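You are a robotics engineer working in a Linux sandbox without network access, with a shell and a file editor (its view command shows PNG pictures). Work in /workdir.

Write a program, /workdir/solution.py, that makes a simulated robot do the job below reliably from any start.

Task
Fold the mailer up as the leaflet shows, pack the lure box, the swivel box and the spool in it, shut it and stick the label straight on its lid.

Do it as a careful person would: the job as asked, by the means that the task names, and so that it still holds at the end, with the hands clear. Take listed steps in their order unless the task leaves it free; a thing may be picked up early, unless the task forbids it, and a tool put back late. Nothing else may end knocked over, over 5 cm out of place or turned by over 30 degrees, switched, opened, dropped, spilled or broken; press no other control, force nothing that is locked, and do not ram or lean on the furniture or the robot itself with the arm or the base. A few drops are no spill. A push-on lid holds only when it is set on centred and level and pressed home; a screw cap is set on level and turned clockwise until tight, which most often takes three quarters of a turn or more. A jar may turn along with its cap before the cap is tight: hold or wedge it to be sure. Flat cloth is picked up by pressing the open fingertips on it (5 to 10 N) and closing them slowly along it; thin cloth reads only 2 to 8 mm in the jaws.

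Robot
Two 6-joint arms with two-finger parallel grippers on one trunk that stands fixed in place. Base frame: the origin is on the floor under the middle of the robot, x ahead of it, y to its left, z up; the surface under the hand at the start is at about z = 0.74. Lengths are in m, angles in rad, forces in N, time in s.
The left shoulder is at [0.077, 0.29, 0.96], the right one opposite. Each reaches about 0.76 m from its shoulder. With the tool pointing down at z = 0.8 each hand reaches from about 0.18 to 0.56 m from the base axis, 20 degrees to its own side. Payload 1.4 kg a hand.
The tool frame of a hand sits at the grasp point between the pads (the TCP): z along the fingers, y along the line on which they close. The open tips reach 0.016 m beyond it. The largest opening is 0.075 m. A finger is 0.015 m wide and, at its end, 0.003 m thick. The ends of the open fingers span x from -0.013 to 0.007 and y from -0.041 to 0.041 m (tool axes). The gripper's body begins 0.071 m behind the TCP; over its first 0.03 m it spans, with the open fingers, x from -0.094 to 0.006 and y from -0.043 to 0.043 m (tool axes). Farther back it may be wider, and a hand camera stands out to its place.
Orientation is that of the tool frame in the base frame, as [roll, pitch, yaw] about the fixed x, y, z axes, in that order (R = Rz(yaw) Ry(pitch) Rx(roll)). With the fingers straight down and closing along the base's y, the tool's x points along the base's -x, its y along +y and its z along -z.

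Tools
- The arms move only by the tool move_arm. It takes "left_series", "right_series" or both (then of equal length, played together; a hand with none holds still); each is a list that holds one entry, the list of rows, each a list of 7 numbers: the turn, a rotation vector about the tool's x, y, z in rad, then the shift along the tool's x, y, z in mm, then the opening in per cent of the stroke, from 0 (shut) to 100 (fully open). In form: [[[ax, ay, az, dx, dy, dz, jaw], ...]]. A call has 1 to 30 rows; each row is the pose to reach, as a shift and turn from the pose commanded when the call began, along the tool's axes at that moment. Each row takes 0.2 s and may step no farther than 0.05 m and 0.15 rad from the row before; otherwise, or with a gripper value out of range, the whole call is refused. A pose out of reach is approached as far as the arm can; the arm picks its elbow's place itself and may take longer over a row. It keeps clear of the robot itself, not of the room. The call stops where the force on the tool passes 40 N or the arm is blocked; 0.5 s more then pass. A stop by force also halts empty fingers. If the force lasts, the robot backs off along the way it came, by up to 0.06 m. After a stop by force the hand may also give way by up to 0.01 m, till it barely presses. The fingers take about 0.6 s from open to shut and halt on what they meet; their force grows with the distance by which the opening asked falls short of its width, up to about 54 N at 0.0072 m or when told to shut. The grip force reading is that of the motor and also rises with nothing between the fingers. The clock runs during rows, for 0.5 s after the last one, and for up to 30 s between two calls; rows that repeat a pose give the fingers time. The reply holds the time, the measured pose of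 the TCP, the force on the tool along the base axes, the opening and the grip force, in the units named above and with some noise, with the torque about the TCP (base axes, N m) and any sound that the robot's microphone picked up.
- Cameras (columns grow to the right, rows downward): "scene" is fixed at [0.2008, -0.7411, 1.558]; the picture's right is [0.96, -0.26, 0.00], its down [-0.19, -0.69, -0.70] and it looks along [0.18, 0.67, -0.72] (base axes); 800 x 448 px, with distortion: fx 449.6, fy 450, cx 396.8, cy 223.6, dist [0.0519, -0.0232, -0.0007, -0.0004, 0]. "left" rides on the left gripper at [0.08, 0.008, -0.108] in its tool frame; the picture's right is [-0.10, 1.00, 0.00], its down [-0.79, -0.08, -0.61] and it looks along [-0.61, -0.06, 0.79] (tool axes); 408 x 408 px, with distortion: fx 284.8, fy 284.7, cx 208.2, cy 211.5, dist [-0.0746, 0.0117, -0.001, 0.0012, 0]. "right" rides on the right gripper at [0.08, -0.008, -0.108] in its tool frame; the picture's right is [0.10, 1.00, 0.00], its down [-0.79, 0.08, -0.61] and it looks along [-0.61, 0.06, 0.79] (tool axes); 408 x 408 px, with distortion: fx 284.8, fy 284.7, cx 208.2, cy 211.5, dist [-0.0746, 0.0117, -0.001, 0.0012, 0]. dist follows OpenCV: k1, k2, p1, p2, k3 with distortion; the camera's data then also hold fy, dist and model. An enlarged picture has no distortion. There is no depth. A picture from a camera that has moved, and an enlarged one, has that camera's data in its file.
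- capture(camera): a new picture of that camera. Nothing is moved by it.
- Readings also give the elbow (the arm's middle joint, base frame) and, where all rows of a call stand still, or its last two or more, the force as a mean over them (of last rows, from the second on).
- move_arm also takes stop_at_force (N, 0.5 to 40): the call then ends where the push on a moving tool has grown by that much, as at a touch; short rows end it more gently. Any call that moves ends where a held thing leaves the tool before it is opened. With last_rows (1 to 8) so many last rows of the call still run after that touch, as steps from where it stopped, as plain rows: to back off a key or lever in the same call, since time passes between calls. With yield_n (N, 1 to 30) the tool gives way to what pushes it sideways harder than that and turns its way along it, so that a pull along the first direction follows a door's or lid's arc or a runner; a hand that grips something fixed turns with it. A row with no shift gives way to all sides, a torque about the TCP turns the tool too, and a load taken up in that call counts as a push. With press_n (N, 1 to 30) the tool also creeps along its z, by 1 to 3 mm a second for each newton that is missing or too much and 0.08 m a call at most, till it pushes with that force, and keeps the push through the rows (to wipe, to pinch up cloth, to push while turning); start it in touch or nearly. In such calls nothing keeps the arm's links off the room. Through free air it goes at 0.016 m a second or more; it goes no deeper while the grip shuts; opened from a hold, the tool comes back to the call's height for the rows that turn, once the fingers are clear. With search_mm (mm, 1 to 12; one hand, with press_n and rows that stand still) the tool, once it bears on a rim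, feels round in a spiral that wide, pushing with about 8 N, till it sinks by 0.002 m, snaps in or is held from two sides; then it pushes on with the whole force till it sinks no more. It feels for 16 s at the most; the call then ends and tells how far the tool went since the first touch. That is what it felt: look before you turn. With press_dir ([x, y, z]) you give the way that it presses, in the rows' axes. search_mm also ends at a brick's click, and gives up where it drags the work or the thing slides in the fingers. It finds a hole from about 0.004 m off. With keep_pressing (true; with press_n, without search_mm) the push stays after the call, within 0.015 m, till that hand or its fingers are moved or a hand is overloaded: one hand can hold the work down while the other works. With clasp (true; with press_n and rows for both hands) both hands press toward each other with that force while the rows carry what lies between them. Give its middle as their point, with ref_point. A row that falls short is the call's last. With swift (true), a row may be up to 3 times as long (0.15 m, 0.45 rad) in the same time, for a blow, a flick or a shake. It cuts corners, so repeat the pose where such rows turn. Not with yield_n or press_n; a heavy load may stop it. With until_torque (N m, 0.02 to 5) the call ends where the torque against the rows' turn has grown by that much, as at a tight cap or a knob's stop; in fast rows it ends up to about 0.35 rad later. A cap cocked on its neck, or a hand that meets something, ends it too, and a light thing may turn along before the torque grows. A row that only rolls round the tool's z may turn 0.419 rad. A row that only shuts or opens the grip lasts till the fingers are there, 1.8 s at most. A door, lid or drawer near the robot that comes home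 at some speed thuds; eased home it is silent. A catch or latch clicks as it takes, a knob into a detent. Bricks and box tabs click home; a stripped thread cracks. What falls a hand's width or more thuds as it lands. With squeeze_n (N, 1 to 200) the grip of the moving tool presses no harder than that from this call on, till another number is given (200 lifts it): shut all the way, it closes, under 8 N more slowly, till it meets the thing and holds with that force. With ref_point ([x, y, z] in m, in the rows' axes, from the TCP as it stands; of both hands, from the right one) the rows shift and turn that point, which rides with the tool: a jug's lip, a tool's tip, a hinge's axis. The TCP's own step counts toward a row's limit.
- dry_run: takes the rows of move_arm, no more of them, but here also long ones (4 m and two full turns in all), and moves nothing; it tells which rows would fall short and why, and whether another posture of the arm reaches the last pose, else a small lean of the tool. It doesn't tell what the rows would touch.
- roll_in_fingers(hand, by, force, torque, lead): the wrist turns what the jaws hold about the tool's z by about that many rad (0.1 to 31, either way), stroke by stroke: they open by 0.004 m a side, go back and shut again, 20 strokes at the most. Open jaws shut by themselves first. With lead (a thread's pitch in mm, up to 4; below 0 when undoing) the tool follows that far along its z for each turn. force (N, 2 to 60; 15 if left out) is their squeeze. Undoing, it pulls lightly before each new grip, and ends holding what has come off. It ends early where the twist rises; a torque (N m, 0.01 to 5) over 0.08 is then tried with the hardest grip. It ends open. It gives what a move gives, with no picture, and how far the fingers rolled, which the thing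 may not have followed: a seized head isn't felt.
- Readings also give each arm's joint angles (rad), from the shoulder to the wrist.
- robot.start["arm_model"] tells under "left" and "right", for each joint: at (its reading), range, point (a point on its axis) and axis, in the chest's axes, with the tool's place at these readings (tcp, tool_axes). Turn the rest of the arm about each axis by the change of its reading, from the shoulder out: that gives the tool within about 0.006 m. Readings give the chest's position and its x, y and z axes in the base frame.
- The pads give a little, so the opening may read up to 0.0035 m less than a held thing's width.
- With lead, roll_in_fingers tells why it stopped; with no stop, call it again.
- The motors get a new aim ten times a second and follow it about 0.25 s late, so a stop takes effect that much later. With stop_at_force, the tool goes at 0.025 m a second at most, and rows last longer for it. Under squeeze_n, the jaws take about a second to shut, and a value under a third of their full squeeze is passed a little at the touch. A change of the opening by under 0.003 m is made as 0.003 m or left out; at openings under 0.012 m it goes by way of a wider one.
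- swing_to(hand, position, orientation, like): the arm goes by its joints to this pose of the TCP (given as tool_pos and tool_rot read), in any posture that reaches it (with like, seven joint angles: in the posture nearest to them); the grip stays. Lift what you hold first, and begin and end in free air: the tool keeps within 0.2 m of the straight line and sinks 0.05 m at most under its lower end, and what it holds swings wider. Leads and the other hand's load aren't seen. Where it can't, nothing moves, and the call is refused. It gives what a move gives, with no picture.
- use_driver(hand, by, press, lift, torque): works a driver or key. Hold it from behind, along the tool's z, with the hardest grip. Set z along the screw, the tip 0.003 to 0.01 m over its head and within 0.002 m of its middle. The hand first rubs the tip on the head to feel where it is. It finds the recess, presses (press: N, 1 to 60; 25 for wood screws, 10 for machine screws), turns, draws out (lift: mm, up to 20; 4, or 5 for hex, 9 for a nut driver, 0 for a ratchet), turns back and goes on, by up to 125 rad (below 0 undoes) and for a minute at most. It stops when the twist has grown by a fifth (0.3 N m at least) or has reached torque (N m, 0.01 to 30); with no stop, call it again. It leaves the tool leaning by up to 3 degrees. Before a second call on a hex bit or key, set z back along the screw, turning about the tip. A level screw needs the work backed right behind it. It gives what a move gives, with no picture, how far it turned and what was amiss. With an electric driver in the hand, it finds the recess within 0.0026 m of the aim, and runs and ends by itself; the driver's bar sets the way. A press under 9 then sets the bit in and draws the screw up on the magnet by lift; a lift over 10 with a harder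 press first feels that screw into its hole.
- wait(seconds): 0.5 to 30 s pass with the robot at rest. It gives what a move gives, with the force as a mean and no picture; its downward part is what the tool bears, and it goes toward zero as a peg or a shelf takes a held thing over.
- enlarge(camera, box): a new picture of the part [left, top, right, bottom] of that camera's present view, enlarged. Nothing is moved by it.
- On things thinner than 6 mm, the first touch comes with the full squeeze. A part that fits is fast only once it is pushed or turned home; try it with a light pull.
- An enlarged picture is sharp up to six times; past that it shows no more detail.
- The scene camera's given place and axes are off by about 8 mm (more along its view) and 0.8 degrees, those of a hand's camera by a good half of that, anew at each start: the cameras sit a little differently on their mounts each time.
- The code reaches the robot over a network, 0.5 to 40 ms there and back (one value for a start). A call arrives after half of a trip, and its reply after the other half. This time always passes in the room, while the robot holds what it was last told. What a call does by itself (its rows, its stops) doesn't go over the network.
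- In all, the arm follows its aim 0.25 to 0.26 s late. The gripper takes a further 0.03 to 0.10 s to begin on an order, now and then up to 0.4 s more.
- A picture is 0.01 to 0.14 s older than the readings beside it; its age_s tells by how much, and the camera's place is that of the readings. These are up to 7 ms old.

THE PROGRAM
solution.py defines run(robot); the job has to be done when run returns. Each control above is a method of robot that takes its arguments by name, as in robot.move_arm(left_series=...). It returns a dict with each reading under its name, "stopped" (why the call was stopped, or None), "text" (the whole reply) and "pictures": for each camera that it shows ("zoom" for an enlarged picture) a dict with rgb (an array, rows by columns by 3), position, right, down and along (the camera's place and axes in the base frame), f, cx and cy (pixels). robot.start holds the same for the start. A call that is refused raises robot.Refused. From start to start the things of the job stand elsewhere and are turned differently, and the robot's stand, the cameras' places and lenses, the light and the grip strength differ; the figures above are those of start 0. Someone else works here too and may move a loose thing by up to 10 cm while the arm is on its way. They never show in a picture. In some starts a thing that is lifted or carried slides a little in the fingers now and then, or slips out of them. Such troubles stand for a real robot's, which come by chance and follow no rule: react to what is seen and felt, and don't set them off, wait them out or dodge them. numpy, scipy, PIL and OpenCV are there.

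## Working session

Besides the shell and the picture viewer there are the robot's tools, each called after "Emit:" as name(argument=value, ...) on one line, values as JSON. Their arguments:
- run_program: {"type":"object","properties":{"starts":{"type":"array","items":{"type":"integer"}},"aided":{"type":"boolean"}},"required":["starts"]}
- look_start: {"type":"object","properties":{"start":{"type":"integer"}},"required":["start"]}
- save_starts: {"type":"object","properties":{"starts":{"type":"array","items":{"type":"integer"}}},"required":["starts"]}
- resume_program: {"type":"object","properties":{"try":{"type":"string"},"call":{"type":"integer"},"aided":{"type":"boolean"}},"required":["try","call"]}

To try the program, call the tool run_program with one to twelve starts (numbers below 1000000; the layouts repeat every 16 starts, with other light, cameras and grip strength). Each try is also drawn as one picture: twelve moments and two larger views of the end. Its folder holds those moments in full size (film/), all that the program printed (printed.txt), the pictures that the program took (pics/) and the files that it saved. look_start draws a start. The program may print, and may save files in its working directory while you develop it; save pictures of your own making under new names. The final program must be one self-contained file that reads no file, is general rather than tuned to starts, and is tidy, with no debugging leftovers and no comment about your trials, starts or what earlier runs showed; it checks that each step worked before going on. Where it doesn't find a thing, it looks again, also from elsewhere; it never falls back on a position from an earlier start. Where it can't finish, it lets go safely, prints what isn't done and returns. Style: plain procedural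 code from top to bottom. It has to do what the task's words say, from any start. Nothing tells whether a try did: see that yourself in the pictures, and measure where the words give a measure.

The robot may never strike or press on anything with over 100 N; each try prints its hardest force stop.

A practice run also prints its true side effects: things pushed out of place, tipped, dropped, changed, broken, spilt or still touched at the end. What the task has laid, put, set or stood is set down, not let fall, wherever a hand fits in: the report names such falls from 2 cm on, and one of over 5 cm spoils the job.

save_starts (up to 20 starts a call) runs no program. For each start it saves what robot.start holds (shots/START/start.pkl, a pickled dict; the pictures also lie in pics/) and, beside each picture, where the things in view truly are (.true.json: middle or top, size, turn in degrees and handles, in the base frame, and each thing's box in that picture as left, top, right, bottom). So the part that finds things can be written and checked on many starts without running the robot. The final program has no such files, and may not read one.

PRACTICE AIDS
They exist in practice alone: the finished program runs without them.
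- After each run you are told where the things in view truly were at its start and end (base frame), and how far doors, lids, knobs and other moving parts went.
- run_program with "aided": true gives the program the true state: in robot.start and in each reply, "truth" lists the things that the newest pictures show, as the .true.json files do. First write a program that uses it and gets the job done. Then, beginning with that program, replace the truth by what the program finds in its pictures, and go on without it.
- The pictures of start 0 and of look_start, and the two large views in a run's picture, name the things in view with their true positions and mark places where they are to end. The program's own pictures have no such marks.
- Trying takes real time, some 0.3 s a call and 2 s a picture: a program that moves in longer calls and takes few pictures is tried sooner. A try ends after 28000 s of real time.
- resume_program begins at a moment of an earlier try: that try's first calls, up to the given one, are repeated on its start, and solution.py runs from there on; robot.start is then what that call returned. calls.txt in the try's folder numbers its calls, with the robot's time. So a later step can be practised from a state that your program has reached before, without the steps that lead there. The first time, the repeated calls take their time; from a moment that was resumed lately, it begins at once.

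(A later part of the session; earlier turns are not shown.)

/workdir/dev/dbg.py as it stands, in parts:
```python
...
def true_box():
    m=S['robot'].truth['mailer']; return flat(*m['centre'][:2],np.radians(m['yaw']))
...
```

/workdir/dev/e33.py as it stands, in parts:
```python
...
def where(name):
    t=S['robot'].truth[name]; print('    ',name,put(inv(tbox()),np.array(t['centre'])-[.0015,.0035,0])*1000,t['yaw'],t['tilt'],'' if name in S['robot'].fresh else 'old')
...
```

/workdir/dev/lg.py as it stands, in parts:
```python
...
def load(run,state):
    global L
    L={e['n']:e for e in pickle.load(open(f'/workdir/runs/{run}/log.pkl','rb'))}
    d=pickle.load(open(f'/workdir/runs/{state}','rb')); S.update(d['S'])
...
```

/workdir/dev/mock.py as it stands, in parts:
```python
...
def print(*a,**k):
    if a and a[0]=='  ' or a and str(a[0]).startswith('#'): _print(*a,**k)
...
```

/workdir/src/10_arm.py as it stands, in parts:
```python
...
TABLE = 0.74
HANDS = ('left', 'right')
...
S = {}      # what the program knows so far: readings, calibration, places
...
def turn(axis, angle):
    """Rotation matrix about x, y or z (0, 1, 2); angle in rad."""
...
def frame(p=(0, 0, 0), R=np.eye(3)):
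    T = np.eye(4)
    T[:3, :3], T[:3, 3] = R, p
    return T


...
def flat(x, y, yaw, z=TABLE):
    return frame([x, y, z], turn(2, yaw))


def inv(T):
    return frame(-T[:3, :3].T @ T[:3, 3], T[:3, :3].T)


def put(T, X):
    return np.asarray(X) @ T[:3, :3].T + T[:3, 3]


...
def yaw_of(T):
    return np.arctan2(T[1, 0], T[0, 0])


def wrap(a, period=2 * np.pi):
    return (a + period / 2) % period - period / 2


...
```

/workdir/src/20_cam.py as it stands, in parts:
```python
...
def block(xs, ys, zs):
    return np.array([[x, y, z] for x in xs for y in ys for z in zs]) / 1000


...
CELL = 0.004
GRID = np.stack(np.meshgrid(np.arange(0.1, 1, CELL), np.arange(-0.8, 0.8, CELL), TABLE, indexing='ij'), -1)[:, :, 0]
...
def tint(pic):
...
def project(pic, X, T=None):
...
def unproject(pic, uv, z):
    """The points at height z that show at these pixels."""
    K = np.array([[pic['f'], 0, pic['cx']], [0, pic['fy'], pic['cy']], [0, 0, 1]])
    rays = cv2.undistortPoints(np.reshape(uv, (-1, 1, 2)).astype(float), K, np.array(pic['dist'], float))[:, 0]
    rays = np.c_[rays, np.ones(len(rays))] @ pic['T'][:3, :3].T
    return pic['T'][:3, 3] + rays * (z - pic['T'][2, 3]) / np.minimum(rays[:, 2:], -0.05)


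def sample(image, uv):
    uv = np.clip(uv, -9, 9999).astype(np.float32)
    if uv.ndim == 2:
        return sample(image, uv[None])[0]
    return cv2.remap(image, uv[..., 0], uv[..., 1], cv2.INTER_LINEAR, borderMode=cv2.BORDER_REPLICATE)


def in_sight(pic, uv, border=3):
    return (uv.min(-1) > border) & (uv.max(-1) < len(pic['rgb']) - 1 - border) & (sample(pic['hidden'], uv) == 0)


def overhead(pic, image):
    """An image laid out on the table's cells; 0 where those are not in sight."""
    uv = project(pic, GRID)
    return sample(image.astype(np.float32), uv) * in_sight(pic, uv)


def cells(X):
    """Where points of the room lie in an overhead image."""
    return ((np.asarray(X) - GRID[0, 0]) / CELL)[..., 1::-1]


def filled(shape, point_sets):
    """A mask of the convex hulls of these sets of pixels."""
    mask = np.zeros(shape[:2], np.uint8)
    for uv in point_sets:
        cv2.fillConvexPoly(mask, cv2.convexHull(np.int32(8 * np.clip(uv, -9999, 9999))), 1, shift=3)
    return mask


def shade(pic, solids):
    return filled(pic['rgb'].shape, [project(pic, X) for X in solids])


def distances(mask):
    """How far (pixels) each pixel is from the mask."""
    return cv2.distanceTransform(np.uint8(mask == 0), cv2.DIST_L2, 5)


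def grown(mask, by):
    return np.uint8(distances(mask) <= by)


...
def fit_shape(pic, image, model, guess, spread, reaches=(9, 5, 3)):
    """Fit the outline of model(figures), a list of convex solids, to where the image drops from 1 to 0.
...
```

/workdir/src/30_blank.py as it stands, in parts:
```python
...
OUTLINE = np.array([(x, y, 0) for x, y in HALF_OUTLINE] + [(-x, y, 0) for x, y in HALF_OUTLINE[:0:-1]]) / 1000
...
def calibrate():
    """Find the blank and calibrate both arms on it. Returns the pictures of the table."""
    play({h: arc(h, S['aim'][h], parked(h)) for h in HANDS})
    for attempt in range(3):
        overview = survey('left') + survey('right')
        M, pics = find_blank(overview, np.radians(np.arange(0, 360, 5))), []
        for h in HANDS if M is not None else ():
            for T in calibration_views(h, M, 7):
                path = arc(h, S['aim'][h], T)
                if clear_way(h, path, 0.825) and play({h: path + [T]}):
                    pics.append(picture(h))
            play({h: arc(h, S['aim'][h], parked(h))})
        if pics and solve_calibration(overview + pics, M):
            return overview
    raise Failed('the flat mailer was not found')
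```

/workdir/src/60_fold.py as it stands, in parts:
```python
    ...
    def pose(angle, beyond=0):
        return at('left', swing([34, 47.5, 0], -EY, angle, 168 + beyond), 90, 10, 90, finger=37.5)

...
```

Emit:
run_program(starts=[4,6,9,10,13,14,15], aided=true)

```text
start 4: the program ran to its end; ended at 86 s after 51 calls; force stops 0; side effects: none; picture: runs/067_start4/film.png
truly, at the start (base frame, m): mailer middle [0.404, -0.016, 0.741], turned -53.0 degrees; lure box middle [0.395, 0.323, 0.748], turned 23.0 degrees; mailer inside top [0.407, -0.014, 0.743], turned -53.0 degrees; swivel box middle [0.53, 0.267, 0.748], turned -169.0 degrees; spool middle [0.555, 0.473, 0.748], turned -144.0 degrees; label middle [0.421, -0.354, 0.815], turned -108.0 degrees; mailer left inner wall middle [0.279, 0.151, 0.741], turned to -0.0 degrees (shut 90.0, open 0.0); mailer left wall top middle [0.302, 0.12, 0.741], turned to -0.0 degrees (shut 90.0, open 0.0); mailer left back ear middle [0.404, 0.122, 0.741], turned to 0.0 degrees (shut 90.0, open 0.0); mailer left outer wall middle [0.326, 0.088, 0.741], turned to -0.0 degrees (shut 90.0, open 0.0); mailer left lid wing middle [0.471, 0.169, 0.741], turned to 0.0 degrees (shut 90.0, open 0.0); label feeder middle [0.469, -0.369, 0.777], turned -108.0 degrees; mailer left front ear middle [0.272, 0.023, 0.741], turned to -0.0 degrees (shut 90.0, open 0.0); mailer back wall middle [0.472, 0.034, 0.741], turned to -0.0 degrees (shut 90.0, open 0.0); mailer lid middle [0.538, 0.084, 0.741], turned to -0.0 degrees (shut 90.0, open 0.0); mailer tuck flap middle [0.6, 0.131, 0.741], turned to -0.0 degrees (shut 90.0, open 0.0)
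truly, at the end (base frame, m): mailer middle [0.404, -0.016, 0.741], turned -53.0 degrees; lure box middle [0.395, 0.323, 0.748], turned 23.0 degrees; mailer inside top [0.407, -0.014, 0.743], turned -53.0 degrees; swivel box middle [0.53, 0.267, 0.748], turned -169.0 degrees; spool middle [0.555, 0.473, 0.748], turned -144.0 degrees; label middle [0.421, -0.354, 0.815], turned -108.0 degrees; mailer left inner wall middle [0.279, 0.151, 0.741], turned to -0.0 degrees (shut 90.0, open 0.0); label feeder middle [0.469, -0.369, 0.777], turned -108.0 degrees; mailer left wall top middle [0.302, 0.12, 0.741], turned to -0.0 degrees (shut 90.0, open 0.0); mailer right front ear middle [0.405, -0.154, 0.741], turned to -0.0 degrees (shut 90.0, open 0.0); mailer left outer wall middle [0.326, 0.088, 0.741], turned to -0.0 degrees (shut 90.0, open 0.0); mailer left back ear middle [0.404, 0.122, 0.741], turned to 0.0 degrees (shut 90.0, open 0.0); mailer left lid wing middle [0.471, 0.169, 0.741], turned to 0.0 degrees (shut 90.0, open 0.0); mailer front wall middle [0.337, -0.066, 0.741], turned to -0.0 degrees (shut 90.0, open 0.0); mailer left front ear middle [0.272, 0.023, 0.741], turned to -0.0 degrees (shut 90.0, open 0.0); mailer right wall top middle [0.506, -0.152, 0.741], turned to 0.0 degrees (shut 90.0, open 0.0)
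truly, parts that move: mailer left inner wall turns from 90 (shut) to 0 (open) degrees: -0 at the start, -0 to -0 on the way, -0 at the end; mailer left wall top turns from 90 (shut) to 0 (open) degrees: -0 at the start, -0 to -0 on the way, -0 at the end; mailer left back ear turns from 90 (shut) to 0 (open) degrees: 0 at the start, 0 to 0 on the way, 0 at the end; mailer left outer wall turns from 90 (shut) to 0 (open) degrees: -0 at the start, -0 to -0 on the way, -0 at the end; mailer left lid wing turns from 90 (shut) to 0 (open) degrees: 0 at the start, 0 to 0 on the way, 0 at the end; mailer left front ear turns from 90 (shut) to 0 (open) degrees: -0 at the start, -0 to -0 on the way, -0 at the end; mailer back wall turns from 90 (shut) to 0 (open) degrees: -0 at the start, -0 to -0 on the way, -0 at the end; mailer lid turns from 90 (shut) to 0 (open) degrees: -0 at the start, -0 to -0 on the way, -0 at the end
cal [0.5 0.3 0.7 0.9 0.8 0.2 0.5 0.2 0.6 0.3 0.6 0.6 0.2 0.5 0.2 0.4 0.4 0.4 0.5] [395.4 -16.3 -53. ]
err [-8.6 -0.3] -0.036492480264437986 cpu 2.752361079
== mark cal 51

start 6: the program ran to its end; ended at 82 s after 51 calls; force stops 0; side effects: none; picture: runs/067_start6/film.png
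truly, at the start (base frame, m): mailer middle [0.448, -0.029, 0.741], turned -126.0 degrees; lure box middle [0.419, 0.305, 0.748], turned 179.0 degrees; mailer inside top [0.451, -0.032, 0.743], turned -126.0 degrees; swivel box middle [0.423, 0.408, 0.748], turned 74.0 degrees; spool middle [0.461, 0.221, 0.748], turned 60.0 degrees; label middle [0.357, -0.345, 0.815], turned -123.0 degrees; mailer right front ear middle [0.316, -0.071, 0.741], turned to -0.0 degrees (shut 90.0, open 0.0); mailer right outer wall middle [0.371, -0.135, 0.741], turned to -0.0 degrees (shut 90.0, open 0.0); mailer right wall top middle [0.348, -0.167, 0.741], turned to 0.0 degrees (shut 90.0, open 0.0); mailer right inner wall middle [0.325, -0.199, 0.741], turned to 0.0 degrees (shut 90.0, open 0.0); mailer front wall middle [0.38, 0.02, 0.741], turned to -0.0 degrees (shut 90.0, open 0.0); mailer right back ear middle [0.449, -0.168, 0.741], turned to 0.0 degrees (shut 90.0, open 0.0); mailer back wall middle [0.516, -0.079, 0.741], turned to -0.0 degrees (shut 90.0, open 0.0); mailer left front ear middle [0.446, 0.109, 0.741], turned to -0.0 degrees (shut 90.0, open 0.0); mailer right lid wing middle [0.518, -0.214, 0.741], turned to 0.0 degrees (shut 90.0, open 0.0); mailer left outer wall middle [0.524, 0.076, 0.741], turned to -0.0 degrees (shut 90.0, open 0.0)
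truly, at the end (base frame, m): mailer middle [0.448, -0.029, 0.741], turned -126.0 degrees; lure box middle [0.419, 0.305, 0.748], turned 179.0 degrees; mailer inside top [0.451, -0.032, 0.743], turned -126.0 degrees; swivel box middle [0.423, 0.408, 0.748], turned 74.0 degrees; label middle [0.357, -0.345, 0.815], turned -123.0 degrees; label feeder middle [0.399, -0.372, 0.777], turned -123.0 degrees; mailer right inner wall middle [0.325, -0.199, 0.741], turned to 0.0 degrees (shut 90.0, open 0.0); mailer right wall top middle [0.348, -0.167, 0.741], turned to 0.0 degrees (shut 90.0, open 0.0); mailer right outer wall middle [0.371, -0.135, 0.741], turned to -0.0 degrees (shut 90.0, open 0.0); mailer right back ear middle [0.449, -0.168, 0.741], turned to 0.0 degrees (shut 90.0, open 0.0); mailer right front ear middle [0.316, -0.071, 0.741], turned to -0.0 degrees (shut 90.0, open 0.0); mailer right lid wing middle [0.518, -0.214, 0.741], turned to 0.0 degrees (shut 90.0, open 0.0); mailer left front ear middle [0.446, 0.109, 0.741], turned to -0.0 degrees (shut 90.0, open 0.0); mailer front wall middle [0.38, 0.02, 0.741], turned to -0.0 degrees (shut 90.0, open 0.0); mailer back wall middle [0.516, -0.079, 0.741], turned to -0.0 degrees (shut 90.0, open 0.0); mailer left wall top middle [0.547, 0.108, 0.741], turned to 0.0 degrees (shut 90.0, open 0.0)
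truly, parts that move: mailer right front ear turns from 90 (shut) to 0 (open) degrees: -0 at the start, -0 to -0 on the way, -0 at the end; mailer right outer wall turns from 90 (shut) to 0 (open) degrees: -0 at the start, -0 to -0 on the way, -0 at the end; mailer right wall top turns from 90 (shut) to 0 (open) degrees: 0 at the start, 0 to 0 on the way, 0 at the end; mailer right inner wall turns from 90 (shut) to 0 (open) degrees: 0 at the start, 0 to 0 on the way, 0 at the end; mailer front wall turns from 90 (shut) to 0 (open) degrees: -0 at the start, -0 to -0 on the way, -0 at the end; mailer right back ear turns from 90 (shut) to 0 (open) degrees: 0 at the start, 0 to 0 on the way, 0 at the end; mailer back wall turns from 90 (shut) to 0 (open) degrees: -0 at the start, -0 to -0 on the way, -0 at the end; mailer left front ear turns from 90 (shut) to 0 (open) degrees: -0 at the start, -0 to -0 on the way, -0 at the end
cal [0.5 1.1 0.4 0.8 0.7 0.4 0.5 0.7 0.5 0.4 1.  0.5 0.6 0.8 1.4 1.1 1.4 0.5 0.6] [ 444.6  -39.4 -127.7]
err [ -3.4 -10.4] -1.6783896327798917 cpu 2.710765053
== mark cal 51

start 9: the program ran to its end; ended at 71 s after 43 calls; force stops 0; side effects: none; picture: runs/067_start9/film.png
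truly, at the start (base frame, m): mailer middle [0.454, 0.016, 0.741], turned -62.0 degrees; lure box middle [0.375, 0.309, 0.748], turned -74.0 degrees; mailer inside top [0.458, 0.018, 0.743], turned -62.0 degrees; swivel box middle [0.678, 0.296, 0.748], turned -179.0 degrees; spool middle [0.677, 0.447, 0.748], turned 168.0 degrees; mailer front wall middle [0.38, -0.023, 0.741], turned to -0.0 degrees (shut 90.0, open 0.0); mailer left front ear middle [0.329, 0.075, 0.741], turned to -0.0 degrees (shut 90.0, open 0.0); mailer right front ear middle [0.434, -0.12, 0.741], turned to -0.0 degrees (shut 90.0, open 0.0); mailer left outer wall middle [0.393, 0.131, 0.741], turned to -0.0 degrees (shut 90.0, open 0.0); mailer right outer wall middle [0.515, -0.099, 0.741], turned to -0.0 degrees (shut 90.0, open 0.0); mailer left wall top middle [0.374, 0.166, 0.741], turned to 0.0 degrees (shut 90.0, open 0.0); mailer right wall top middle [0.534, -0.134, 0.741], turned to 0.0 degrees (shut 90.0, open 0.0); mailer left inner wall middle [0.356, 0.2, 0.741], turned to 0.0 degrees (shut 90.0, open 0.0); mailer back wall middle [0.528, 0.056, 0.741], turned to -0.0 degrees (shut 90.0, open 0.0); mailer right inner wall middle [0.552, -0.168, 0.741], turned to 0.0 degrees (shut 90.0, open 0.0); mailer left back ear middle [0.475, 0.153, 0.741], turned to 0.0 degrees (shut 90.0, open 0.0)
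truly, at the end (base frame, m): mailer middle [0.454, 0.016, 0.741], turned -62.0 degrees; lure box middle [0.375, 0.309, 0.748], turned -74.0 degrees; mailer inside top [0.458, 0.018, 0.743], turned -62.0 degrees; swivel box middle [0.678, 0.296, 0.748], turned -179.0 degrees; spool middle [0.677, 0.447, 0.748], turned 168.0 degrees; label middle [0.435, -0.378, 0.815], turned -94.0 degrees; mailer left inner wall middle [0.356, 0.2, 0.741], turned to 0.0 degrees (shut 90.0, open 0.0); mailer left wall top middle [0.374, 0.166, 0.741], turned to 0.0 degrees (shut 90.0, open 0.0); label feeder middle [0.485, -0.381, 0.777], turned -94.0 degrees; mailer left outer wall middle [0.393, 0.131, 0.741], turned to -0.0 degrees (shut 90.0, open 0.0); mailer left front ear middle [0.329, 0.075, 0.741], turned to -0.0 degrees (shut 90.0, open 0.0); mailer right front ear middle [0.434, -0.12, 0.741], turned to -0.0 degrees (shut 90.0, open 0.0); mailer left back ear middle [0.475, 0.153, 0.741], turned to 0.0 degrees (shut 90.0, open 0.0); mailer front wall middle [0.38, -0.023, 0.741], turned to -0.0 degrees (shut 90.0, open 0.0); mailer left lid wing middle [0.548, 0.189, 0.741], turned to 0.0 degrees (shut 90.0, open 0.0); mailer right inner wall middle [0.552, -0.168, 0.741], turned to 0.0 degrees (shut 90.0, open 0.0)
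truly, parts that move: mailer front wall turns from 90 (shut) to 0 (open) degrees: -0 at the start, -0 to -0 on the way, -0 at the end; mailer left front ear turns from 90 (shut) to 0 (open) degrees: -0 at the start, -0 to -0 on the way, -0 at the end; mailer right front ear turns from 90 (shut) to 0 (open) degrees: -0 at the start, -0 to -0 on the way, -0 at the end; mailer left outer wall turns from 90 (shut) to 0 (open) degrees: -0 at the start, -0 to -0 on the way, -0 at the end; mailer right outer wall turns from 90 (shut) to 0 (open) degrees: -0 at the start, -0 to -0 on the way, -0 at the end; mailer left wall top turns from 90 (shut) to 0 (open) degrees: 0 at the start, 0 to 0 on the way, 0 at the end; mailer right wall top turns from 90 (shut) to 0 (open) degrees: 0 at the start, 0 to 0 on the way, 0 at the end; mailer left inner wall turns from 90 (shut) to 0 (open) degrees: 0 at the start, 0 to 0 on the way, 0 at the end
cal [0.6 0.5 1.  1.1 0.4 0.7 1.1 0.4 1.  0.6 0.6 0.7 0.6 0.4 0.5] [438.8  17.1 -62.3]
err [-15.2   1.1] -0.28689322389818667 cpu 2.311067385
== mark cal 43

start 10: the program ran to its end; ended at 76 s after 47 calls; force stops 0; side effects: none; picture: runs/067_start10/film.png
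truly, at the start (base frame, m): mailer middle [0.45, -0.128, 0.741], turned -91.0 degrees; lure box middle [0.391, 0.199, 0.748], turned -32.0 degrees; mailer inside top [0.454, -0.128, 0.743], turned -91.0 degrees; swivel box middle [0.563, 0.126, 0.748], turned -105.0 degrees; spool middle [0.643, 0.268, 0.748], turned 64.0 degrees; label middle [0.347, -0.492, 0.815], turned -93.0 degrees; mailer right front ear middle [0.366, -0.237, 0.741], turned to -0.0 degrees (shut 90.0, open 0.0); mailer front wall middle [0.367, -0.126, 0.741], turned to -0.0 degrees (shut 90.0, open 0.0); mailer right outer wall middle [0.448, -0.258, 0.741], turned to -0.0 degrees (shut 90.0, open 0.0); mailer right wall top middle [0.447, -0.298, 0.741], turned to 0.0 degrees (shut 90.0, open 0.0); mailer right inner wall middle [0.446, -0.336, 0.741], turned to 0.0 degrees (shut 90.0, open 0.0); mailer left front ear middle [0.37, -0.015, 0.741], turned to -0.0 degrees (shut 90.0, open 0.0); mailer right back ear middle [0.531, -0.24, 0.741], turned to 0.0 degrees (shut 90.0, open 0.0); mailer back wall middle [0.535, -0.129, 0.741], turned to -0.0 degrees (shut 90.0, open 0.0); mailer left outer wall middle [0.453, 0.002, 0.741], turned to -0.0 degrees (shut 90.0, open 0.0); mailer left inner wall middle [0.454, 0.081, 0.741], turned to 0.0 degrees (shut 90.0, open 0.0)
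truly, at the end (base frame, m): mailer middle [0.45, -0.128, 0.741], turned -91.0 degrees; lure box middle [0.391, 0.199, 0.748], turned -32.0 degrees; mailer inside top [0.454, -0.128, 0.743], turned -91.0 degrees; swivel box middle [0.563, 0.126, 0.748], turned -105.0 degrees; spool middle [0.643, 0.268, 0.748], turned 64.0 degrees; label middle [0.347, -0.492, 0.815], turned -93.0 degrees; mailer right front ear middle [0.366, -0.237, 0.741], turned to -0.0 degrees (shut 90.0, open 0.0); label feeder middle [0.397, -0.495, 0.777], turned -93.0 degrees; mailer right inner wall middle [0.446, -0.336, 0.741], turned to 0.0 degrees (shut 90.0, open 0.0); mailer right wall top middle [0.447, -0.298, 0.741], turned to 0.0 degrees (shut 90.0, open 0.0); mailer right outer wall middle [0.448, -0.258, 0.741], turned to -0.0 degrees (shut 90.0, open 0.0); mailer front wall middle [0.367, -0.126, 0.741], turned to -0.0 degrees (shut 90.0, open 0.0); mailer right back ear middle [0.531, -0.24, 0.741], turned to 0.0 degrees (shut 90.0, open 0.0); mailer left inner wall middle [0.454, 0.081, 0.741], turned to 0.0 degrees (shut 90.0, open 0.0); mailer left front ear middle [0.37, -0.015, 0.741], turned to -0.0 degrees (shut 90.0, open 0.0); mailer back wall middle [0.535, -0.129, 0.741], turned to -0.0 degrees (shut 90.0, open 0.0)
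truly, parts that move: mailer right front ear turns from 90 (shut) to 0 (open) degrees: -0 at the start, -0 to -0 on the way, -0 at the end; mailer front wall turns from 90 (shut) to 0 (open) degrees: -0 at the start, -0 to -0 on the way, -0 at the end; mailer right outer wall turns from 90 (shut) to 0 (open) degrees: -0 at the start, -0 to -0 on the way, -0 at the end; mailer right wall top turns from 90 (shut) to 0 (open) degrees: 0 at the start, 0 to 0 on the way, 0 at the end; mailer right inner wall turns from 90 (shut) to 0 (open) degrees: 0 at the start, 0 to 0 on the way, 0 at the end; mailer left front ear turns from 90 (shut) to 0 (open) degrees: -0 at the start, -0 to -0 on the way, -0 at the end; mailer right back ear turns from 90 (shut) to 0 (open) degrees: 0 at the start, 0 to 0 on the way, 0 at the end; mailer back wall turns from 90 (shut) to 0 (open) degrees: -0 at the start, -0 to -0 on the way, -0 at the end
cal [1.4 0.8 0.2 0.5 1.  0.4 0.7 0.3 0.8 0.9 0.3 0.7 0.4 0.7 0.6 0.4 0.4 0.3 0.4] [ 446.6 -115.8  -89.2]
err [-3.4 12.2] 1.759529130002183 cpu 2.616528368
== mark cal 47

start 13: the program ran to its end; ended at 84 s after 51 calls; force stops 0; side effects: none; picture: runs/067_start13/film.png
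truly, at the start (base frame, m): mailer middle [0.461, 0.057, 0.741], turned -154.0 degrees; lure box middle [0.36, 0.432, 0.748], turned -47.0 degrees; mailer inside top [0.462, 0.054, 0.743], turned -154.0 degrees; swivel box middle [0.325, 0.223, 0.748], turned -114.0 degrees; spool middle [0.622, 0.305, 0.748], turned -128.0 degrees; label middle [0.33, -0.387, 0.815], turned -100.0 degrees; mailer right inner wall middle [0.273, -0.034, 0.741], turned to 0.0 degrees (shut 90.0, open 0.0); mailer right wall top middle [0.308, -0.017, 0.741], turned to 0.0 degrees (shut 90.0, open 0.0); mailer right outer wall middle [0.344, 0.0, 0.741], turned to -0.0 degrees (shut 90.0, open 0.0); mailer right back ear middle [0.397, -0.065, 0.741], turned to 0.0 degrees (shut 90.0, open 0.0); mailer right front ear middle [0.325, 0.083, 0.741], turned to -0.0 degrees (shut 90.0, open 0.0); mailer right lid wing middle [0.435, -0.138, 0.741], turned to 0.0 degrees (shut 90.0, open 0.0); mailer front wall middle [0.424, 0.133, 0.741], turned to -0.0 degrees (shut 90.0, open 0.0); mailer back wall middle [0.497, -0.018, 0.741], turned to -0.0 degrees (shut 90.0, open 0.0); mailer left front ear middle [0.524, 0.18, 0.741], turned to -0.0 degrees (shut 90.0, open 0.0); mailer lid middle [0.533, -0.092, 0.741], turned to -0.0 degrees (shut 90.0, open 0.0)
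truly, at the end (base frame, m): mailer middle [0.461, 0.057, 0.741], turned -154.0 degrees; lure box middle [0.36, 0.432, 0.748], turned -47.0 degrees; mailer inside top [0.462, 0.054, 0.743], turned -154.0 degrees; swivel box middle [0.325, 0.223, 0.748], turned -114.0 degrees; spool middle [0.622, 0.305, 0.748], turned -128.0 degrees; label middle [0.33, -0.387, 0.815], turned -100.0 degrees; label feeder middle [0.379, -0.396, 0.777], turned -100.0 degrees; mailer right front ear middle [0.325, 0.083, 0.741], turned to -0.0 degrees (shut 90.0, open 0.0); mailer front wall middle [0.424, 0.133, 0.741], turned to -0.0 degrees (shut 90.0, open 0.0); mailer right lid wing middle [0.435, -0.138, 0.741], turned to 0.0 degrees (shut 90.0, open 0.0); mailer right inner wall middle [0.273, -0.034, 0.741], turned to 0.0 degrees (shut 90.0, open 0.0); mailer right back ear middle [0.397, -0.065, 0.741], turned to 0.0 degrees (shut 90.0, open 0.0); mailer left front ear middle [0.524, 0.18, 0.741], turned to -0.0 degrees (shut 90.0, open 0.0); mailer right wall top middle [0.308, -0.017, 0.741], turned to 0.0 degrees (shut 90.0, open 0.0); mailer right outer wall middle [0.344, 0.0, 0.741], turned to -0.0 degrees (shut 90.0, open 0.0); mailer tuck flap middle [0.568, -0.163, 0.741], turned to -0.0 degrees (shut 90.0, open 0.0)
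truly, parts that move: mailer right inner wall turns from 90 (shut) to 0 (open) degrees: 0 at the start, 0 to 0 on the way, 0 at the end; mailer right wall top turns from 90 (shut) to 0 (open) degrees: 0 at the start, 0 to 0 on the way, 0 at the end; mailer right outer wall turns from 90 (shut) to 0 (open) degrees: -0 at the start, -0 to -0 on the way, -0 at the end; mailer right back ear turns from 90 (shut) to 0 (open) degrees: 0 at the start, 0 to 0 on the way, 0 at the end; mailer right front ear turns from 90 (shut) to 0 (open) degrees: -0 at the start, -0 to -0 on the way, -0 at the end; mailer right lid wing turns from 90 (shut) to 0 (open) degrees: 0 at the start, 0 to 0 on the way, 0 at the end; mailer front wall turns from 90 (shut) to 0 (open) degrees: -0 at the start, -0 to -0 on the way, -0 at the end; mailer back wall turns from 90 (shut) to 0 (open) degrees: -0 at the start, -0 to -0 on the way, -0 at the end
cal [0.7 0.5 0.5 1.4 0.5 0.2 0.3 0.4 0.5 0.6 0.6 0.4 1.  0.5 0.6 0.4 0.9 0.4 0.7] [ 455.    41.6 -155.7]
err [ -6.  -15.4] -1.688068844591961 cpu 2.6673003580000003
== mark cal 51

start 14: the program ran to its end; ended at 74 s after 43 calls; force stops 0; side effects: none; picture: runs/067_start14/film.png
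truly, at the start (base frame, m): mailer middle [0.412, -0.145, 0.741], turned -86.0 degrees; lure box middle [0.366, 0.184, 0.748], turned 83.0 degrees; mailer inside top [0.416, -0.144, 0.743], turned -86.0 degrees; swivel box middle [0.439, 0.241, 0.748], turned -79.0 degrees; spool middle [0.565, 0.107, 0.748], turned 86.0 degrees; label middle [0.408, -0.506, 0.815], turned -80.0 degrees; mailer right front ear middle [0.338, -0.261, 0.741], turned to -0.0 degrees (shut 90.0, open 0.0); mailer right outer wall middle [0.421, -0.274, 0.741], turned to -0.0 degrees (shut 90.0, open 0.0); mailer right wall top middle [0.424, -0.314, 0.741], turned to 0.0 degrees (shut 90.0, open 0.0); mailer left front ear middle [0.322, -0.04, 0.741], turned to -0.0 degrees (shut 90.0, open 0.0); mailer front wall middle [0.329, -0.151, 0.741], turned to -0.0 degrees (shut 90.0, open 0.0); mailer right inner wall middle [0.427, -0.353, 0.741], turned to 0.0 degrees (shut 90.0, open 0.0); mailer left inner wall middle [0.397, 0.063, 0.741], turned to 0.0 degrees (shut 90.0, open 0.0); mailer left wall top middle [0.4, 0.025, 0.741], turned to 0.0 degrees (shut 90.0, open 0.0); mailer right back ear middle [0.502, -0.249, 0.741], turned to 0.0 degrees (shut 90.0, open 0.0); mailer left outer wall middle [0.403, -0.015, 0.741], turned to -0.0 degrees (shut 90.0, open 0.0)
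truly, at the end (base frame, m): mailer middle [0.412, -0.145, 0.741], turned -86.0 degrees; lure box middle [0.366, 0.184, 0.748], turned 83.0 degrees; mailer inside top [0.416, -0.144, 0.743], turned -86.0 degrees; swivel box middle [0.439, 0.241, 0.748], turned -79.0 degrees; spool middle [0.565, 0.107, 0.748], turned 86.0 degrees; label middle [0.408, -0.506, 0.815], turned -80.0 degrees; mailer right front ear middle [0.338, -0.261, 0.741], turned to -0.0 degrees (shut 90.0, open 0.0); mailer right wall top middle [0.424, -0.314, 0.741], turned to 0.0 degrees (shut 90.0, open 0.0); mailer right inner wall middle [0.427, -0.353, 0.741], turned to 0.0 degrees (shut 90.0, open 0.0); mailer right outer wall middle [0.421, -0.274, 0.741], turned to -0.0 degrees (shut 90.0, open 0.0); mailer front wall middle [0.329, -0.151, 0.741], turned to -0.0 degrees (shut 90.0, open 0.0); label feeder middle [0.457, -0.498, 0.777], turned -80.0 degrees; mailer right back ear middle [0.502, -0.249, 0.741], turned to 0.0 degrees (shut 90.0, open 0.0); mailer left front ear middle [0.322, -0.04, 0.741], turned to -0.0 degrees (shut 90.0, open 0.0); mailer left inner wall middle [0.397, 0.063, 0.741], turned to 0.0 degrees (shut 90.0, open 0.0); mailer back wall middle [0.496, -0.139, 0.741], turned to -0.0 degrees (shut 90.0, open 0.0)
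truly, parts that move: mailer right front ear turns from 90 (shut) to 0 (open) degrees: -0 at the start, -0 to -0 on the way, -0 at the end; mailer right outer wall turns from 90 (shut) to 0 (open) degrees: -0 at the start, -0 to -0 on the way, -0 at the end; mailer right wall top turns from 90 (shut) to 0 (open) degrees: 0 at the start, 0 to 0 on the way, 0 at the end; mailer left front ear turns from 90 (shut) to 0 (open) degrees: -0 at the start, -0 to -0 on the way, -0 at the end; mailer front wall turns from 90 (shut) to 0 (open) degrees: -0 at the start, -0 to -0 on the way, -0 at the end; mailer right inner wall turns from 90 (shut) to 0 (open) degrees: 0 at the start, 0 to 0 on the way, 0 at the end; mailer left inner wall turns from 90 (shut) to 0 (open) degrees: 0 at the start, 0 to 0 on the way, 0 at the end; mailer left wall top turns from 90 (shut) to 0 (open) degrees: 0 at the start, 0 to 0 on the way, 0 at the end
cal [1.  0.2 0.6 0.6 1.2 0.4 0.7 0.9 1.1 2.3 0.8 1.2 1.1 0.4 0.9 1.6 1.1] [ 398.7 -153.5  -87.2]
err [-13.3  -8.5] -1.1914251891602972 cpu 2.430241091
== mark cal 43

start 15: the program ran to its end; ended at 72 s after 43 calls; force stops 0; side effects: none; picture: runs/067_start15/film.png
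truly, at the start (base frame, m): mailer middle [0.375, -0.062, 0.741], turned -99.0 degrees; lure box middle [0.56, 0.316, 0.748], turned 125.0 degrees; mailer inside top [0.379, -0.062, 0.743], turned -99.0 degrees; swivel box middle [0.45, 0.324, 0.748], turned 16.0 degrees; spool middle [0.543, 0.095, 0.748], turned 102.0 degrees; label middle [0.34, -0.455, 0.815], turned -109.0 degrees; mailer left inner wall middle [0.408, 0.144, 0.741], turned to 0.0 degrees (shut 90.0, open 0.0); mailer right front ear middle [0.277, -0.158, 0.741], turned to -0.0 degrees (shut 90.0, open 0.0); mailer front wall middle [0.293, -0.049, 0.741], turned to -0.0 degrees (shut 90.0, open 0.0); mailer left wall top middle [0.402, 0.106, 0.741], turned to 0.0 degrees (shut 90.0, open 0.0); mailer right outer wall middle [0.355, -0.19, 0.741], turned to -0.0 degrees (shut 90.0, open 0.0); mailer left outer wall middle [0.396, 0.067, 0.741], turned to -0.0 degrees (shut 90.0, open 0.0); mailer left front ear middle [0.311, 0.06, 0.741], turned to -0.0 degrees (shut 90.0, open 0.0); mailer right wall top middle [0.349, -0.23, 0.741], turned to 0.0 degrees (shut 90.0, open 0.0); mailer right back ear middle [0.439, -0.184, 0.741], turned to 0.0 degrees (shut 90.0, open 0.0); mailer back wall middle [0.458, -0.075, 0.741], turned to -0.0 degrees (shut 90.0, open 0.0)
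truly, at the end (base frame, m): mailer middle [0.375, -0.062, 0.741], turned -99.0 degrees; mailer inside top [0.379, -0.062, 0.743], turned -99.0 degrees; spool middle [0.543, 0.095, 0.748], turned 102.0 degrees; label middle [0.34, -0.455, 0.815], turned -109.0 degrees; mailer right inner wall middle [0.343, -0.268, 0.741], turned to 0.0 degrees (shut 90.0, open 0.0); mailer right wall top middle [0.349, -0.23, 0.741], turned to 0.0 degrees (shut 90.0, open 0.0); label feeder middle [0.387, -0.471, 0.777], turned -109.0 degrees; mailer right front ear middle [0.277, -0.158, 0.741], turned to -0.0 degrees (shut 90.0, open 0.0); mailer right outer wall middle [0.355, -0.19, 0.741], turned to -0.0 degrees (shut 90.0, open 0.0); mailer right back ear middle [0.439, -0.184, 0.741], turned to 0.0 degrees (shut 90.0, open 0.0); mailer left inner wall middle [0.408, 0.144, 0.741], turned to 0.0 degrees (shut 90.0, open 0.0); mailer left wall top middle [0.402, 0.106, 0.741], turned to 0.0 degrees (shut 90.0, open 0.0); mailer left front ear middle [0.311, 0.06, 0.741], turned to -0.0 degrees (shut 90.0, open 0.0); mailer front wall middle [0.293, -0.049, 0.741], turned to -0.0 degrees (shut 90.0, open 0.0); mailer left outer wall middle [0.396, 0.067, 0.741], turned to -0.0 degrees (shut 90.0, open 0.0); mailer right lid wing middle [0.521, -0.195, 0.741], turned to 0.0 degrees (shut 90.0, open 0.0)
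truly, parts that move: mailer left inner wall turns from 90 (shut) to 0 (open) degrees: 0 at the start, 0 to 0 on the way, 0 at the end; mailer right front ear turns from 90 (shut) to 0 (open) degrees: -0 at the start, -0 to -0 on the way, -0 at the end; mailer front wall turns from 90 (shut) to 0 (open) degrees: -0 at the start, -0 to -0 on the way, -0 at the end; mailer left wall top turns from 90 (shut) to 0 (open) degrees: 0 at the start, 0 to 0 on the way, 0 at the end; mailer right outer wall turns from 90 (shut) to 0 (open) degrees: -0 at the start, -0 to -0 on the way, -0 at the end; mailer left outer wall turns from 90 (shut) to 0 (open) degrees: -0 at the start, -0 to -0 on the way, -0 at the end; mailer left front ear turns from 90 (shut) to 0 (open) degrees: -0 at the start, -0 to -0 on the way, -0 at the end; mailer right wall top turns from 90 (shut) to 0 (open) degrees: 0 at the start, 0 to 0 on the way, 0 at the end
cal [0.9 0.3 0.5 0.5 0.8 0.6 0.7 0.5 1.1 0.5 0.7 0.9 0.6 0.6 0.6] [ 359.   -70.6 -100.1]
err [-16.   -8.6] -1.0552091451624723 cpu 2.3127472750000004
== mark cal 43
```

```bash
cd /workdir && cat > dev/off.py <<'E'
import pickle,sys,os,warnings
warnings.simplefilter('ignore')
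exec(open('/workdir/dev/chk.py').read())
RUNS={k:f'066_start{k}' for k in (1,2,3,5,7,8,11,12)}; RUNS.update({k:f'067_start{k}' for k in (4,6,9,10,13,14,15)})
class Tr: pass
def use(k):
    d=pickle.load(open(f'/workdir/runs/{RUNS[k]}/state_cal.pkl','rb')); S.clear(); S.update(d['S']); S['robot']=Tr(); S['robot'].truth=d['truth']
    C=S['box']@inv(true_box())
    return {n:C@flat(*t['centre'][:2],np.radians(t.get('yaw',0))) for n,t in d['truth'].items() if n in ('lure box','swivel box','spool','label','label feeder')}
E
cat > /tmp/m.py <<'E'
exec(open('/workdir/dev/off.py').read())
def mosaic(pics,key):
    a=np.array([np.where(overhead(p,np.ones((408,408)))>0,overhead(p,p[key]),np.nan) for p in pics]); return np.nanmedian(a,0)
rows=[]
for k in (4,6,9,10,13,14,15,2):
    use(k); pics=S['overview']
    blank=filled(GRID.shape,[cells(put(S['box'],OUTLINE))]); ring=(distances(blank)>2)&(distances(blank)<12)&(GRID[...,0]>S['box'][0,3])
    for h in HANDS:
        v=np.vstack([sample(p['rgb'].astype(np.float32)+1,project(p,GRID[ring]))[in_sight(p,project(p,GRID[ring]))] for p in pics if p['camera']==h]); S['grey'][h]=np.median(v,0)
    for p in pics: tint(p)
    L=mosaic(pics,'light'); R=mosaic(pics,'red')
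    im=np.hstack([np.clip(128+L*200,0,255)[::-1,::-1],np.clip(128+R*800,0,255)[::-1,::-1]]); im=np.nan_to_num(im).astype(np.uint8); cv2.putText(im,str(k),(5,20),0,0.6,255); rows.append(im)
cv2.imwrite('v/mos.png',np.hstack([np.vstack(rows[:4]),np.vstack(rows[4:])]))
E
python3 /tmp/m.py
```

```text
(no output)
```

View /workdir/v/mos.png

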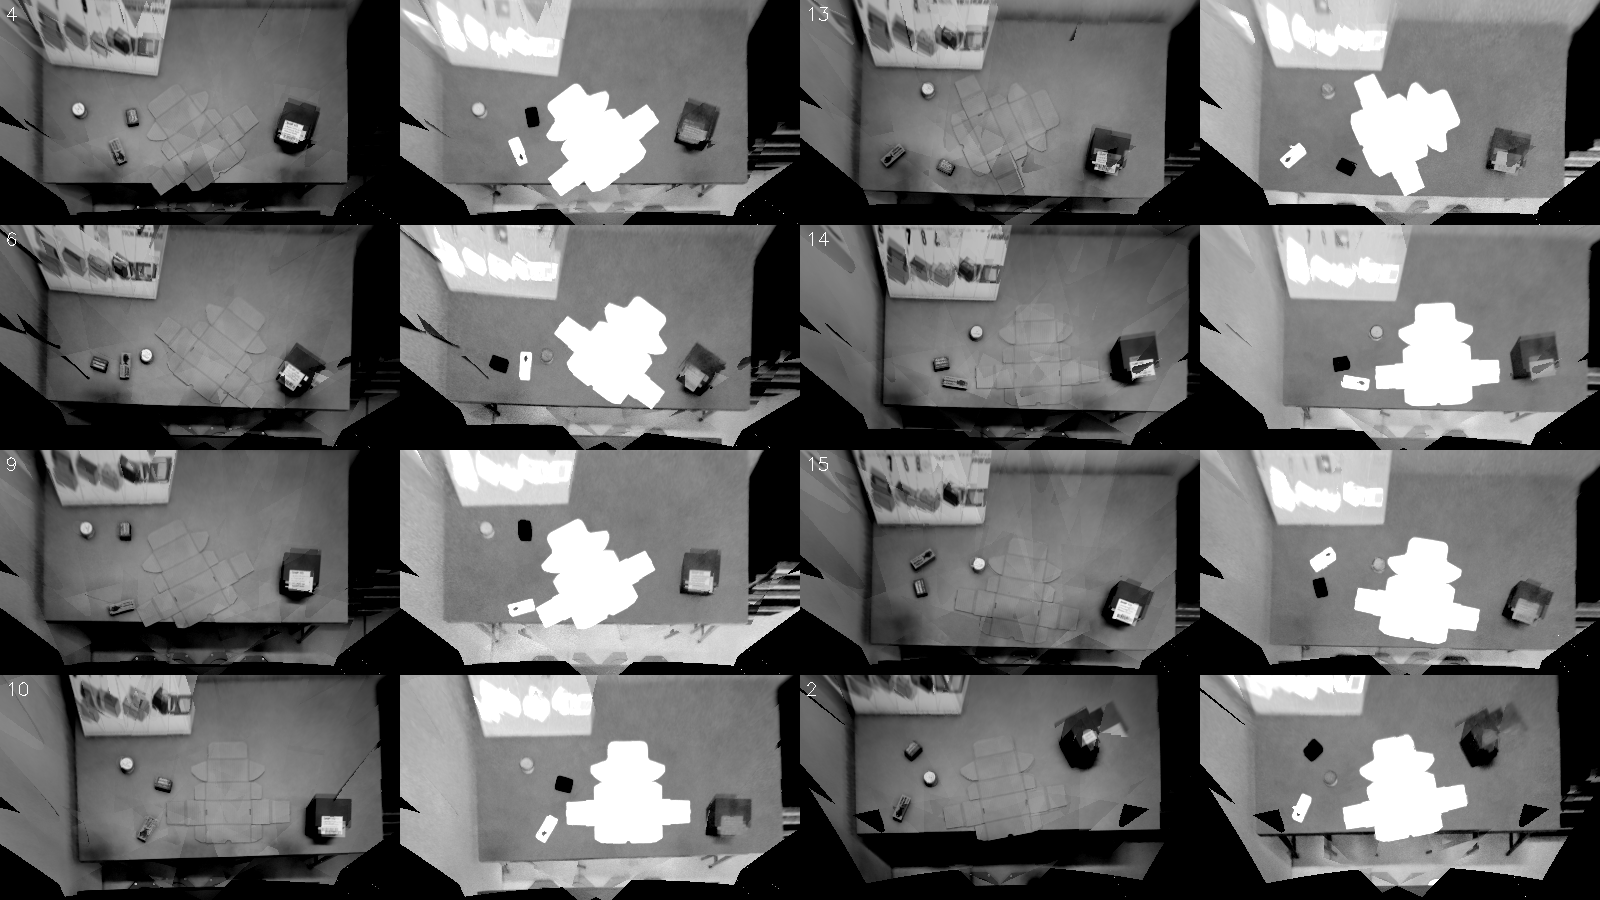

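```bash
cd /workdir && cat > src/35_things.py <<'E'


# ---------------------------------------------------------------- finding the things on the table

SIZES = {'swivel box': (60, 42, 16), 'spool': (54, 54, 17), 'lure box': (95, 36, 17), 'label': (76, 66, 0.1)}
ITEMS = ('swivel box', 'spool', 'lure box')
FEEDER_TOP = 0.075
FEEDER = block((-62, 62), (-35, 127), (0, 76))        # about the label's middle, on the table


def solid(name):
    length, width, height = SIZES[name]
    if name == 'spool':
        return np.array([[np.cos(a) * width / 2, np.sin(a) * width / 2, z] for a in np.arange(16) * np.pi / 8
                         for z in (0, height)]) / 1000
    return block((-length / 2, length / 2), (-width / 2, width / 2), (0, height))


def colour_of(pic, name):
    """An image that is 1 on this thing's colour and 0 on the other colours."""
    light, red, green = pic['light'], pic['red'], pic['green']
    if name == 'label':
        return np.clip(np.minimum((light + 0.1) / 0.6, 3 - np.abs(red) / 0.08), 0, 1)
    return np.clip({'swivel box': (-red - 0.12) / 0.5, 'lure box': np.minimum((red - 0.4) / 0.5, (green - 0.08) / 0.2),
                    'spool': np.minimum((green - 0.03) / 0.16, (0.5 - red) / 0.2)}[name], 0, 1)


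def find_in(pic, name, z):
    """Where the thing, resting at height z, is in this picture: how well it matches, and its pose. Or None."""
    image = colour_of(pic, name)
    mask = np.uint8((image > 0.5) & (pic['hidden'] == 0))
    if name == 'spool':
        for ring in cv2.findContours(np.uint8(colour_of(pic, 'lure box') > 0.5), cv2.RETR_EXTERNAL, 1)[0]:
            mask[filled(mask.shape, [ring[:, 0]]) > 0] = 0
    mask = cv2.morphologyEx(mask, cv2.MORPH_CLOSE, np.ones((5, 5)))
    if name == 'label':
        for ring in cv2.findContours(mask, cv2.RETR_EXTERNAL, 1)[0]:
            cv2.fillPoly(mask, [ring], 1)
        mask = cv2.morphologyEx(mask, cv2.MORPH_OPEN, cv2.getStructuringElement(cv2.MORPH_ELLIPSE, (9, 9)))
    found = []
    for ring in cv2.findContours(mask, cv2.RETR_EXTERNAL, cv2.CHAIN_APPROX_NONE)[0]:
        if len(ring) < 50:
            continue
        uv = cv2.convexHull(ring)[:, 0]
        corners = cv2.boxPoints(cv2.minAreaRect(np.float32(unproject(pic, uv, z + SIZES[name][2] / 2000)[:, :2])))
        long = max(corners[1] - corners[0], corners[2] - corners[1], key=np.linalg.norm)
        patch = filled(mask.shape, [uv])
        for yaw in np.arctan2(long[1], long[0]) + np.array([0, np.pi / 2]):
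            guess = [*corners.mean(0), yaw]
            shape = shade(pic, [put(flat(*guess, z), solid(name))])
            if np.sum(patch & shape) > 0.55 * np.sum(patch | shape):
                clean = cv2.GaussianBlur(np.maximum(image, cv2.erode(patch, np.ones((3, 3)))), (0, 0), 0.7)
                place, _ = fit_shape(pic, clean, lambda v: [put(flat(*v, z), solid(name))], guess, [0.01, 0.01, 0.3], (4, 3))
                shape = shade(pic, [put(flat(*place, z), solid(name))])
                found.append((np.sum(patch & shape) / np.sum(patch | shape), flat(*place, z)))
    return max((f for f in found if f[0] > 0.62), key=lambda f: f[0], default=None)


def find_best(pics, name, z=TABLE):
    """The thing's pose from the picture that shows it best, or None."""
    found = [(f[0] - np.linalg.norm(f[1][:3, 3] - pic['T'][:3, 3]), f[1], pic) for pic in pics
             for f in [find_in(pic, name, z)] if f]
    if not found:
        return None
    _, T, pic = max(found, key=lambda f: f[0])
    if name == 'label':
        dark = [sample(pic['light'], project(pic, put(T, block((-25, 0, 25), (48 * s, 60 * s), (0,))))).mean() for s in (1, -1)]
        T = T @ frame(R=turn(2, np.pi * np.argmin(dark)))
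    return T


def map_table(pics):
    """Find the table's front and left edges, and what stands at its back."""
    blank = distances(filled(GRID.shape, [cells(put(S['box'], OUTLINE))]))
    bare = GRID[(blank > 2) & (blank < 12) & (GRID[..., 0] > S['box'][0, 3])]
    for h in HANDS:
        S['grey'][h] = 1 + np.median(np.vstack([sample(pic['rgb'], uv)[in_sight(pic, uv)] for pic in pics
                                                for uv in [project(pic, bare)] if pic['camera'] == h]), 0)
    seen = np.array([(overhead(pic, np.ones_like(pic['red'])) > 0) & (blank > 2) for pic in pics])
    red, light = [np.ma.median(np.ma.array([overhead(tint(pic), pic[key]) for pic in pics], mask=~seen), 0)
                  for key in ('red', 'light')]
    beyond = np.clip(red, 0, 0.1) * 6 - np.clip(light, -0.9, 0)
    x, y = GRID[:, 0, 0], GRID[0, :, 1]
    step = (beyond[:-6] - beyond[6:])[:, np.abs(y) < 0.4].mean(1).filled(0) * (x[3:-3] > 0.17) * (x[3:-3] < S['box'][0, 3])
    S['front'] = np.average(x[3:-3], weights=np.maximum(step - 0.7 * step.max(), 0))
    step = (beyond[:, 6:] - beyond[:, :-6])[(x > S['front'] + 0.04) & (x < S['front'] + 0.4)].mean(0).filled(0)
    S['wall at'] = y[3:-3][np.argmax(step * (y[3:-3] > 0.4))]
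    tall = (cv2.blur(red.filled(0), (5, 5)) > 0.05) & (GRID[..., 0] > S['front'] + 0.3) & (GRID[..., 1] < S['wall at'])
    S['tall'] = grown(distances(~tall) > 9, 9) | (GRID[..., 1] > S['wall at'] + 0.01)
E
cat > /tmp/m.py <<'E'
exec(open('/workdir/dev/off.py').read())
def mosaic(pics):
    a=np.array([np.where(overhead(p,np.ones((408,408)))[...,None]>0,np.stack([overhead(p,p['rgb'][...,c]) for c in (2,1,0)],-1),np.nan) for p in pics]); return np.nan_to_num(np.nanmedian(a,0)).astype(np.uint8)
rows=[]
for k in sorted(RUNS):
    tr=use(k); pics=S['overview']; t=time.time(); map_table(pics); out=f"{k:2} front {S['front']:.3f} wall {S['wall at']:.3f}"
    im=mosaic(pics).copy()
    for n in ITEMS+('label',):
        T=find_best([p for p in pics if (p['camera']=='right')==(n=='label')],n,TABLE+FEEDER_TOP*(n=='label'))
        if T is None: out+=' | '+n+' NONE'; continue
        d=inv(tr[n])@T; out+=f" | {n[:3]} {d[0,3]*1000:3.0f} {d[1,3]*1000:3.0f} {np.degrees(wrap(yaw_of(d),np.pi*(2 if n=='label' else 1)))*(n!='spool'):3.0f}"
        cv2.polylines(im,[cv2.convexHull(np.int32(cells(put(T,FEEDER if n=='label' else solid(n)))))],True,(0,0,255))
    print(out,round(time.time()-t,1))
    cv2.drawContours(im,cv2.findContours(np.uint8(S['tall']),cv2.RETR_LIST,1)[0],-1,(0,255,0)); im[int((S['front']-0.1)/CELL+.5)]=(255,0,0)
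    im=im[::-1,::-1].copy(); cv2.putText(im,str(k),(5,20),0,0.6,(0,255,255)); rows.append(im)
rows.append(rows[0]*0)
cv2.imwrite('v/mos.png',np.vstack([np.hstack(rows[i:i+4]) for i in range(0,16,4)]))
E
python3 /tmp/m.py
```

```text
 1 front 0.228 wall 0.460 | swi  -1   0  -1 | spo  -2  -0   0 | lur  -5   3  -0 | lab   1   2   0 1.1
 2 front 0.374 wall 0.568 | swi  -3  -1  -0 | spo   1  -0   0 | lur   3   2   1 | lab  -2  -8 -179 1.0
 3 front 0.326 wall 0.560 | swi  -4  -4   1 | spo  -9  -1   0 | lur  -5  -0   1 | lab   2   1 -179 0.9
 4 front 0.266 wall 0.620 | swi  -3  -1  -0 | spo  -4   0  -0 | lur   5   1   0 | lab  -0  -2 -180 1.2
 5 front 0.214 wall 0.476 | swi   1   4  -1 | spo  -1   3  -0 | lur   2   3   1 | lab   1  -6   2 1.0
 6 front 0.274 wall 0.604 | swi   2  -5  -2 | spo  -1  -0  -0 | lur  -9  -1  -0 | lab  -2   3  -0 1.1
 7 front 0.217 wall 0.528 | swi  -2  -1  -2 | spo   1   1  -0 | lur   0   0   0 | lab   2   1 -179 0.9
 8 front 0.269 wall 0.532 | swi  -1  -0   0 | spo   1  -0  -0 | lur   1  -1   0 | lab   0   1 -179 1.0
 9 front 0.306 wall 0.620 | swi  -6   1  -0 | spo  -6   1   0 | lur   0   7  -1 | lab   2   3 -180 1.2
10 front 0.266 wall 0.484 | swi  -0   2  -0 | spo   2  -3  -0 | lur   3   2   0 | lab   1   1  -0 1.2
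11 front 0.327 wall 0.576 | swi   2  -0   1 | spo   3  -2   0 | lur   0   8   0 | lab  -0   1 -179 1.1
12 front 0.274 wall 0.612 | swi   8  -5  -0 | spo  -0   1   0 | lur  -4   2  -0 | lab   2   1 -180 1.2
13 front 0.219 wall 0.556 | swi  -1   0  -1 | spo   2   2  -0 | lur   3  10  -2 | lab   3   6   1 1.2
14 front 0.264 wall 0.456 | swi  -2   4  -1 | spo  -3  -2   0 | lur   2  -1  -1 | lab   2   3  -0 1.2
15 front 0.208 wall 0.504 | swi   3   1  -1 | spo  -2  -1   0 | lur  -4  -5   5 | lab   0   2  -0 1.1
```

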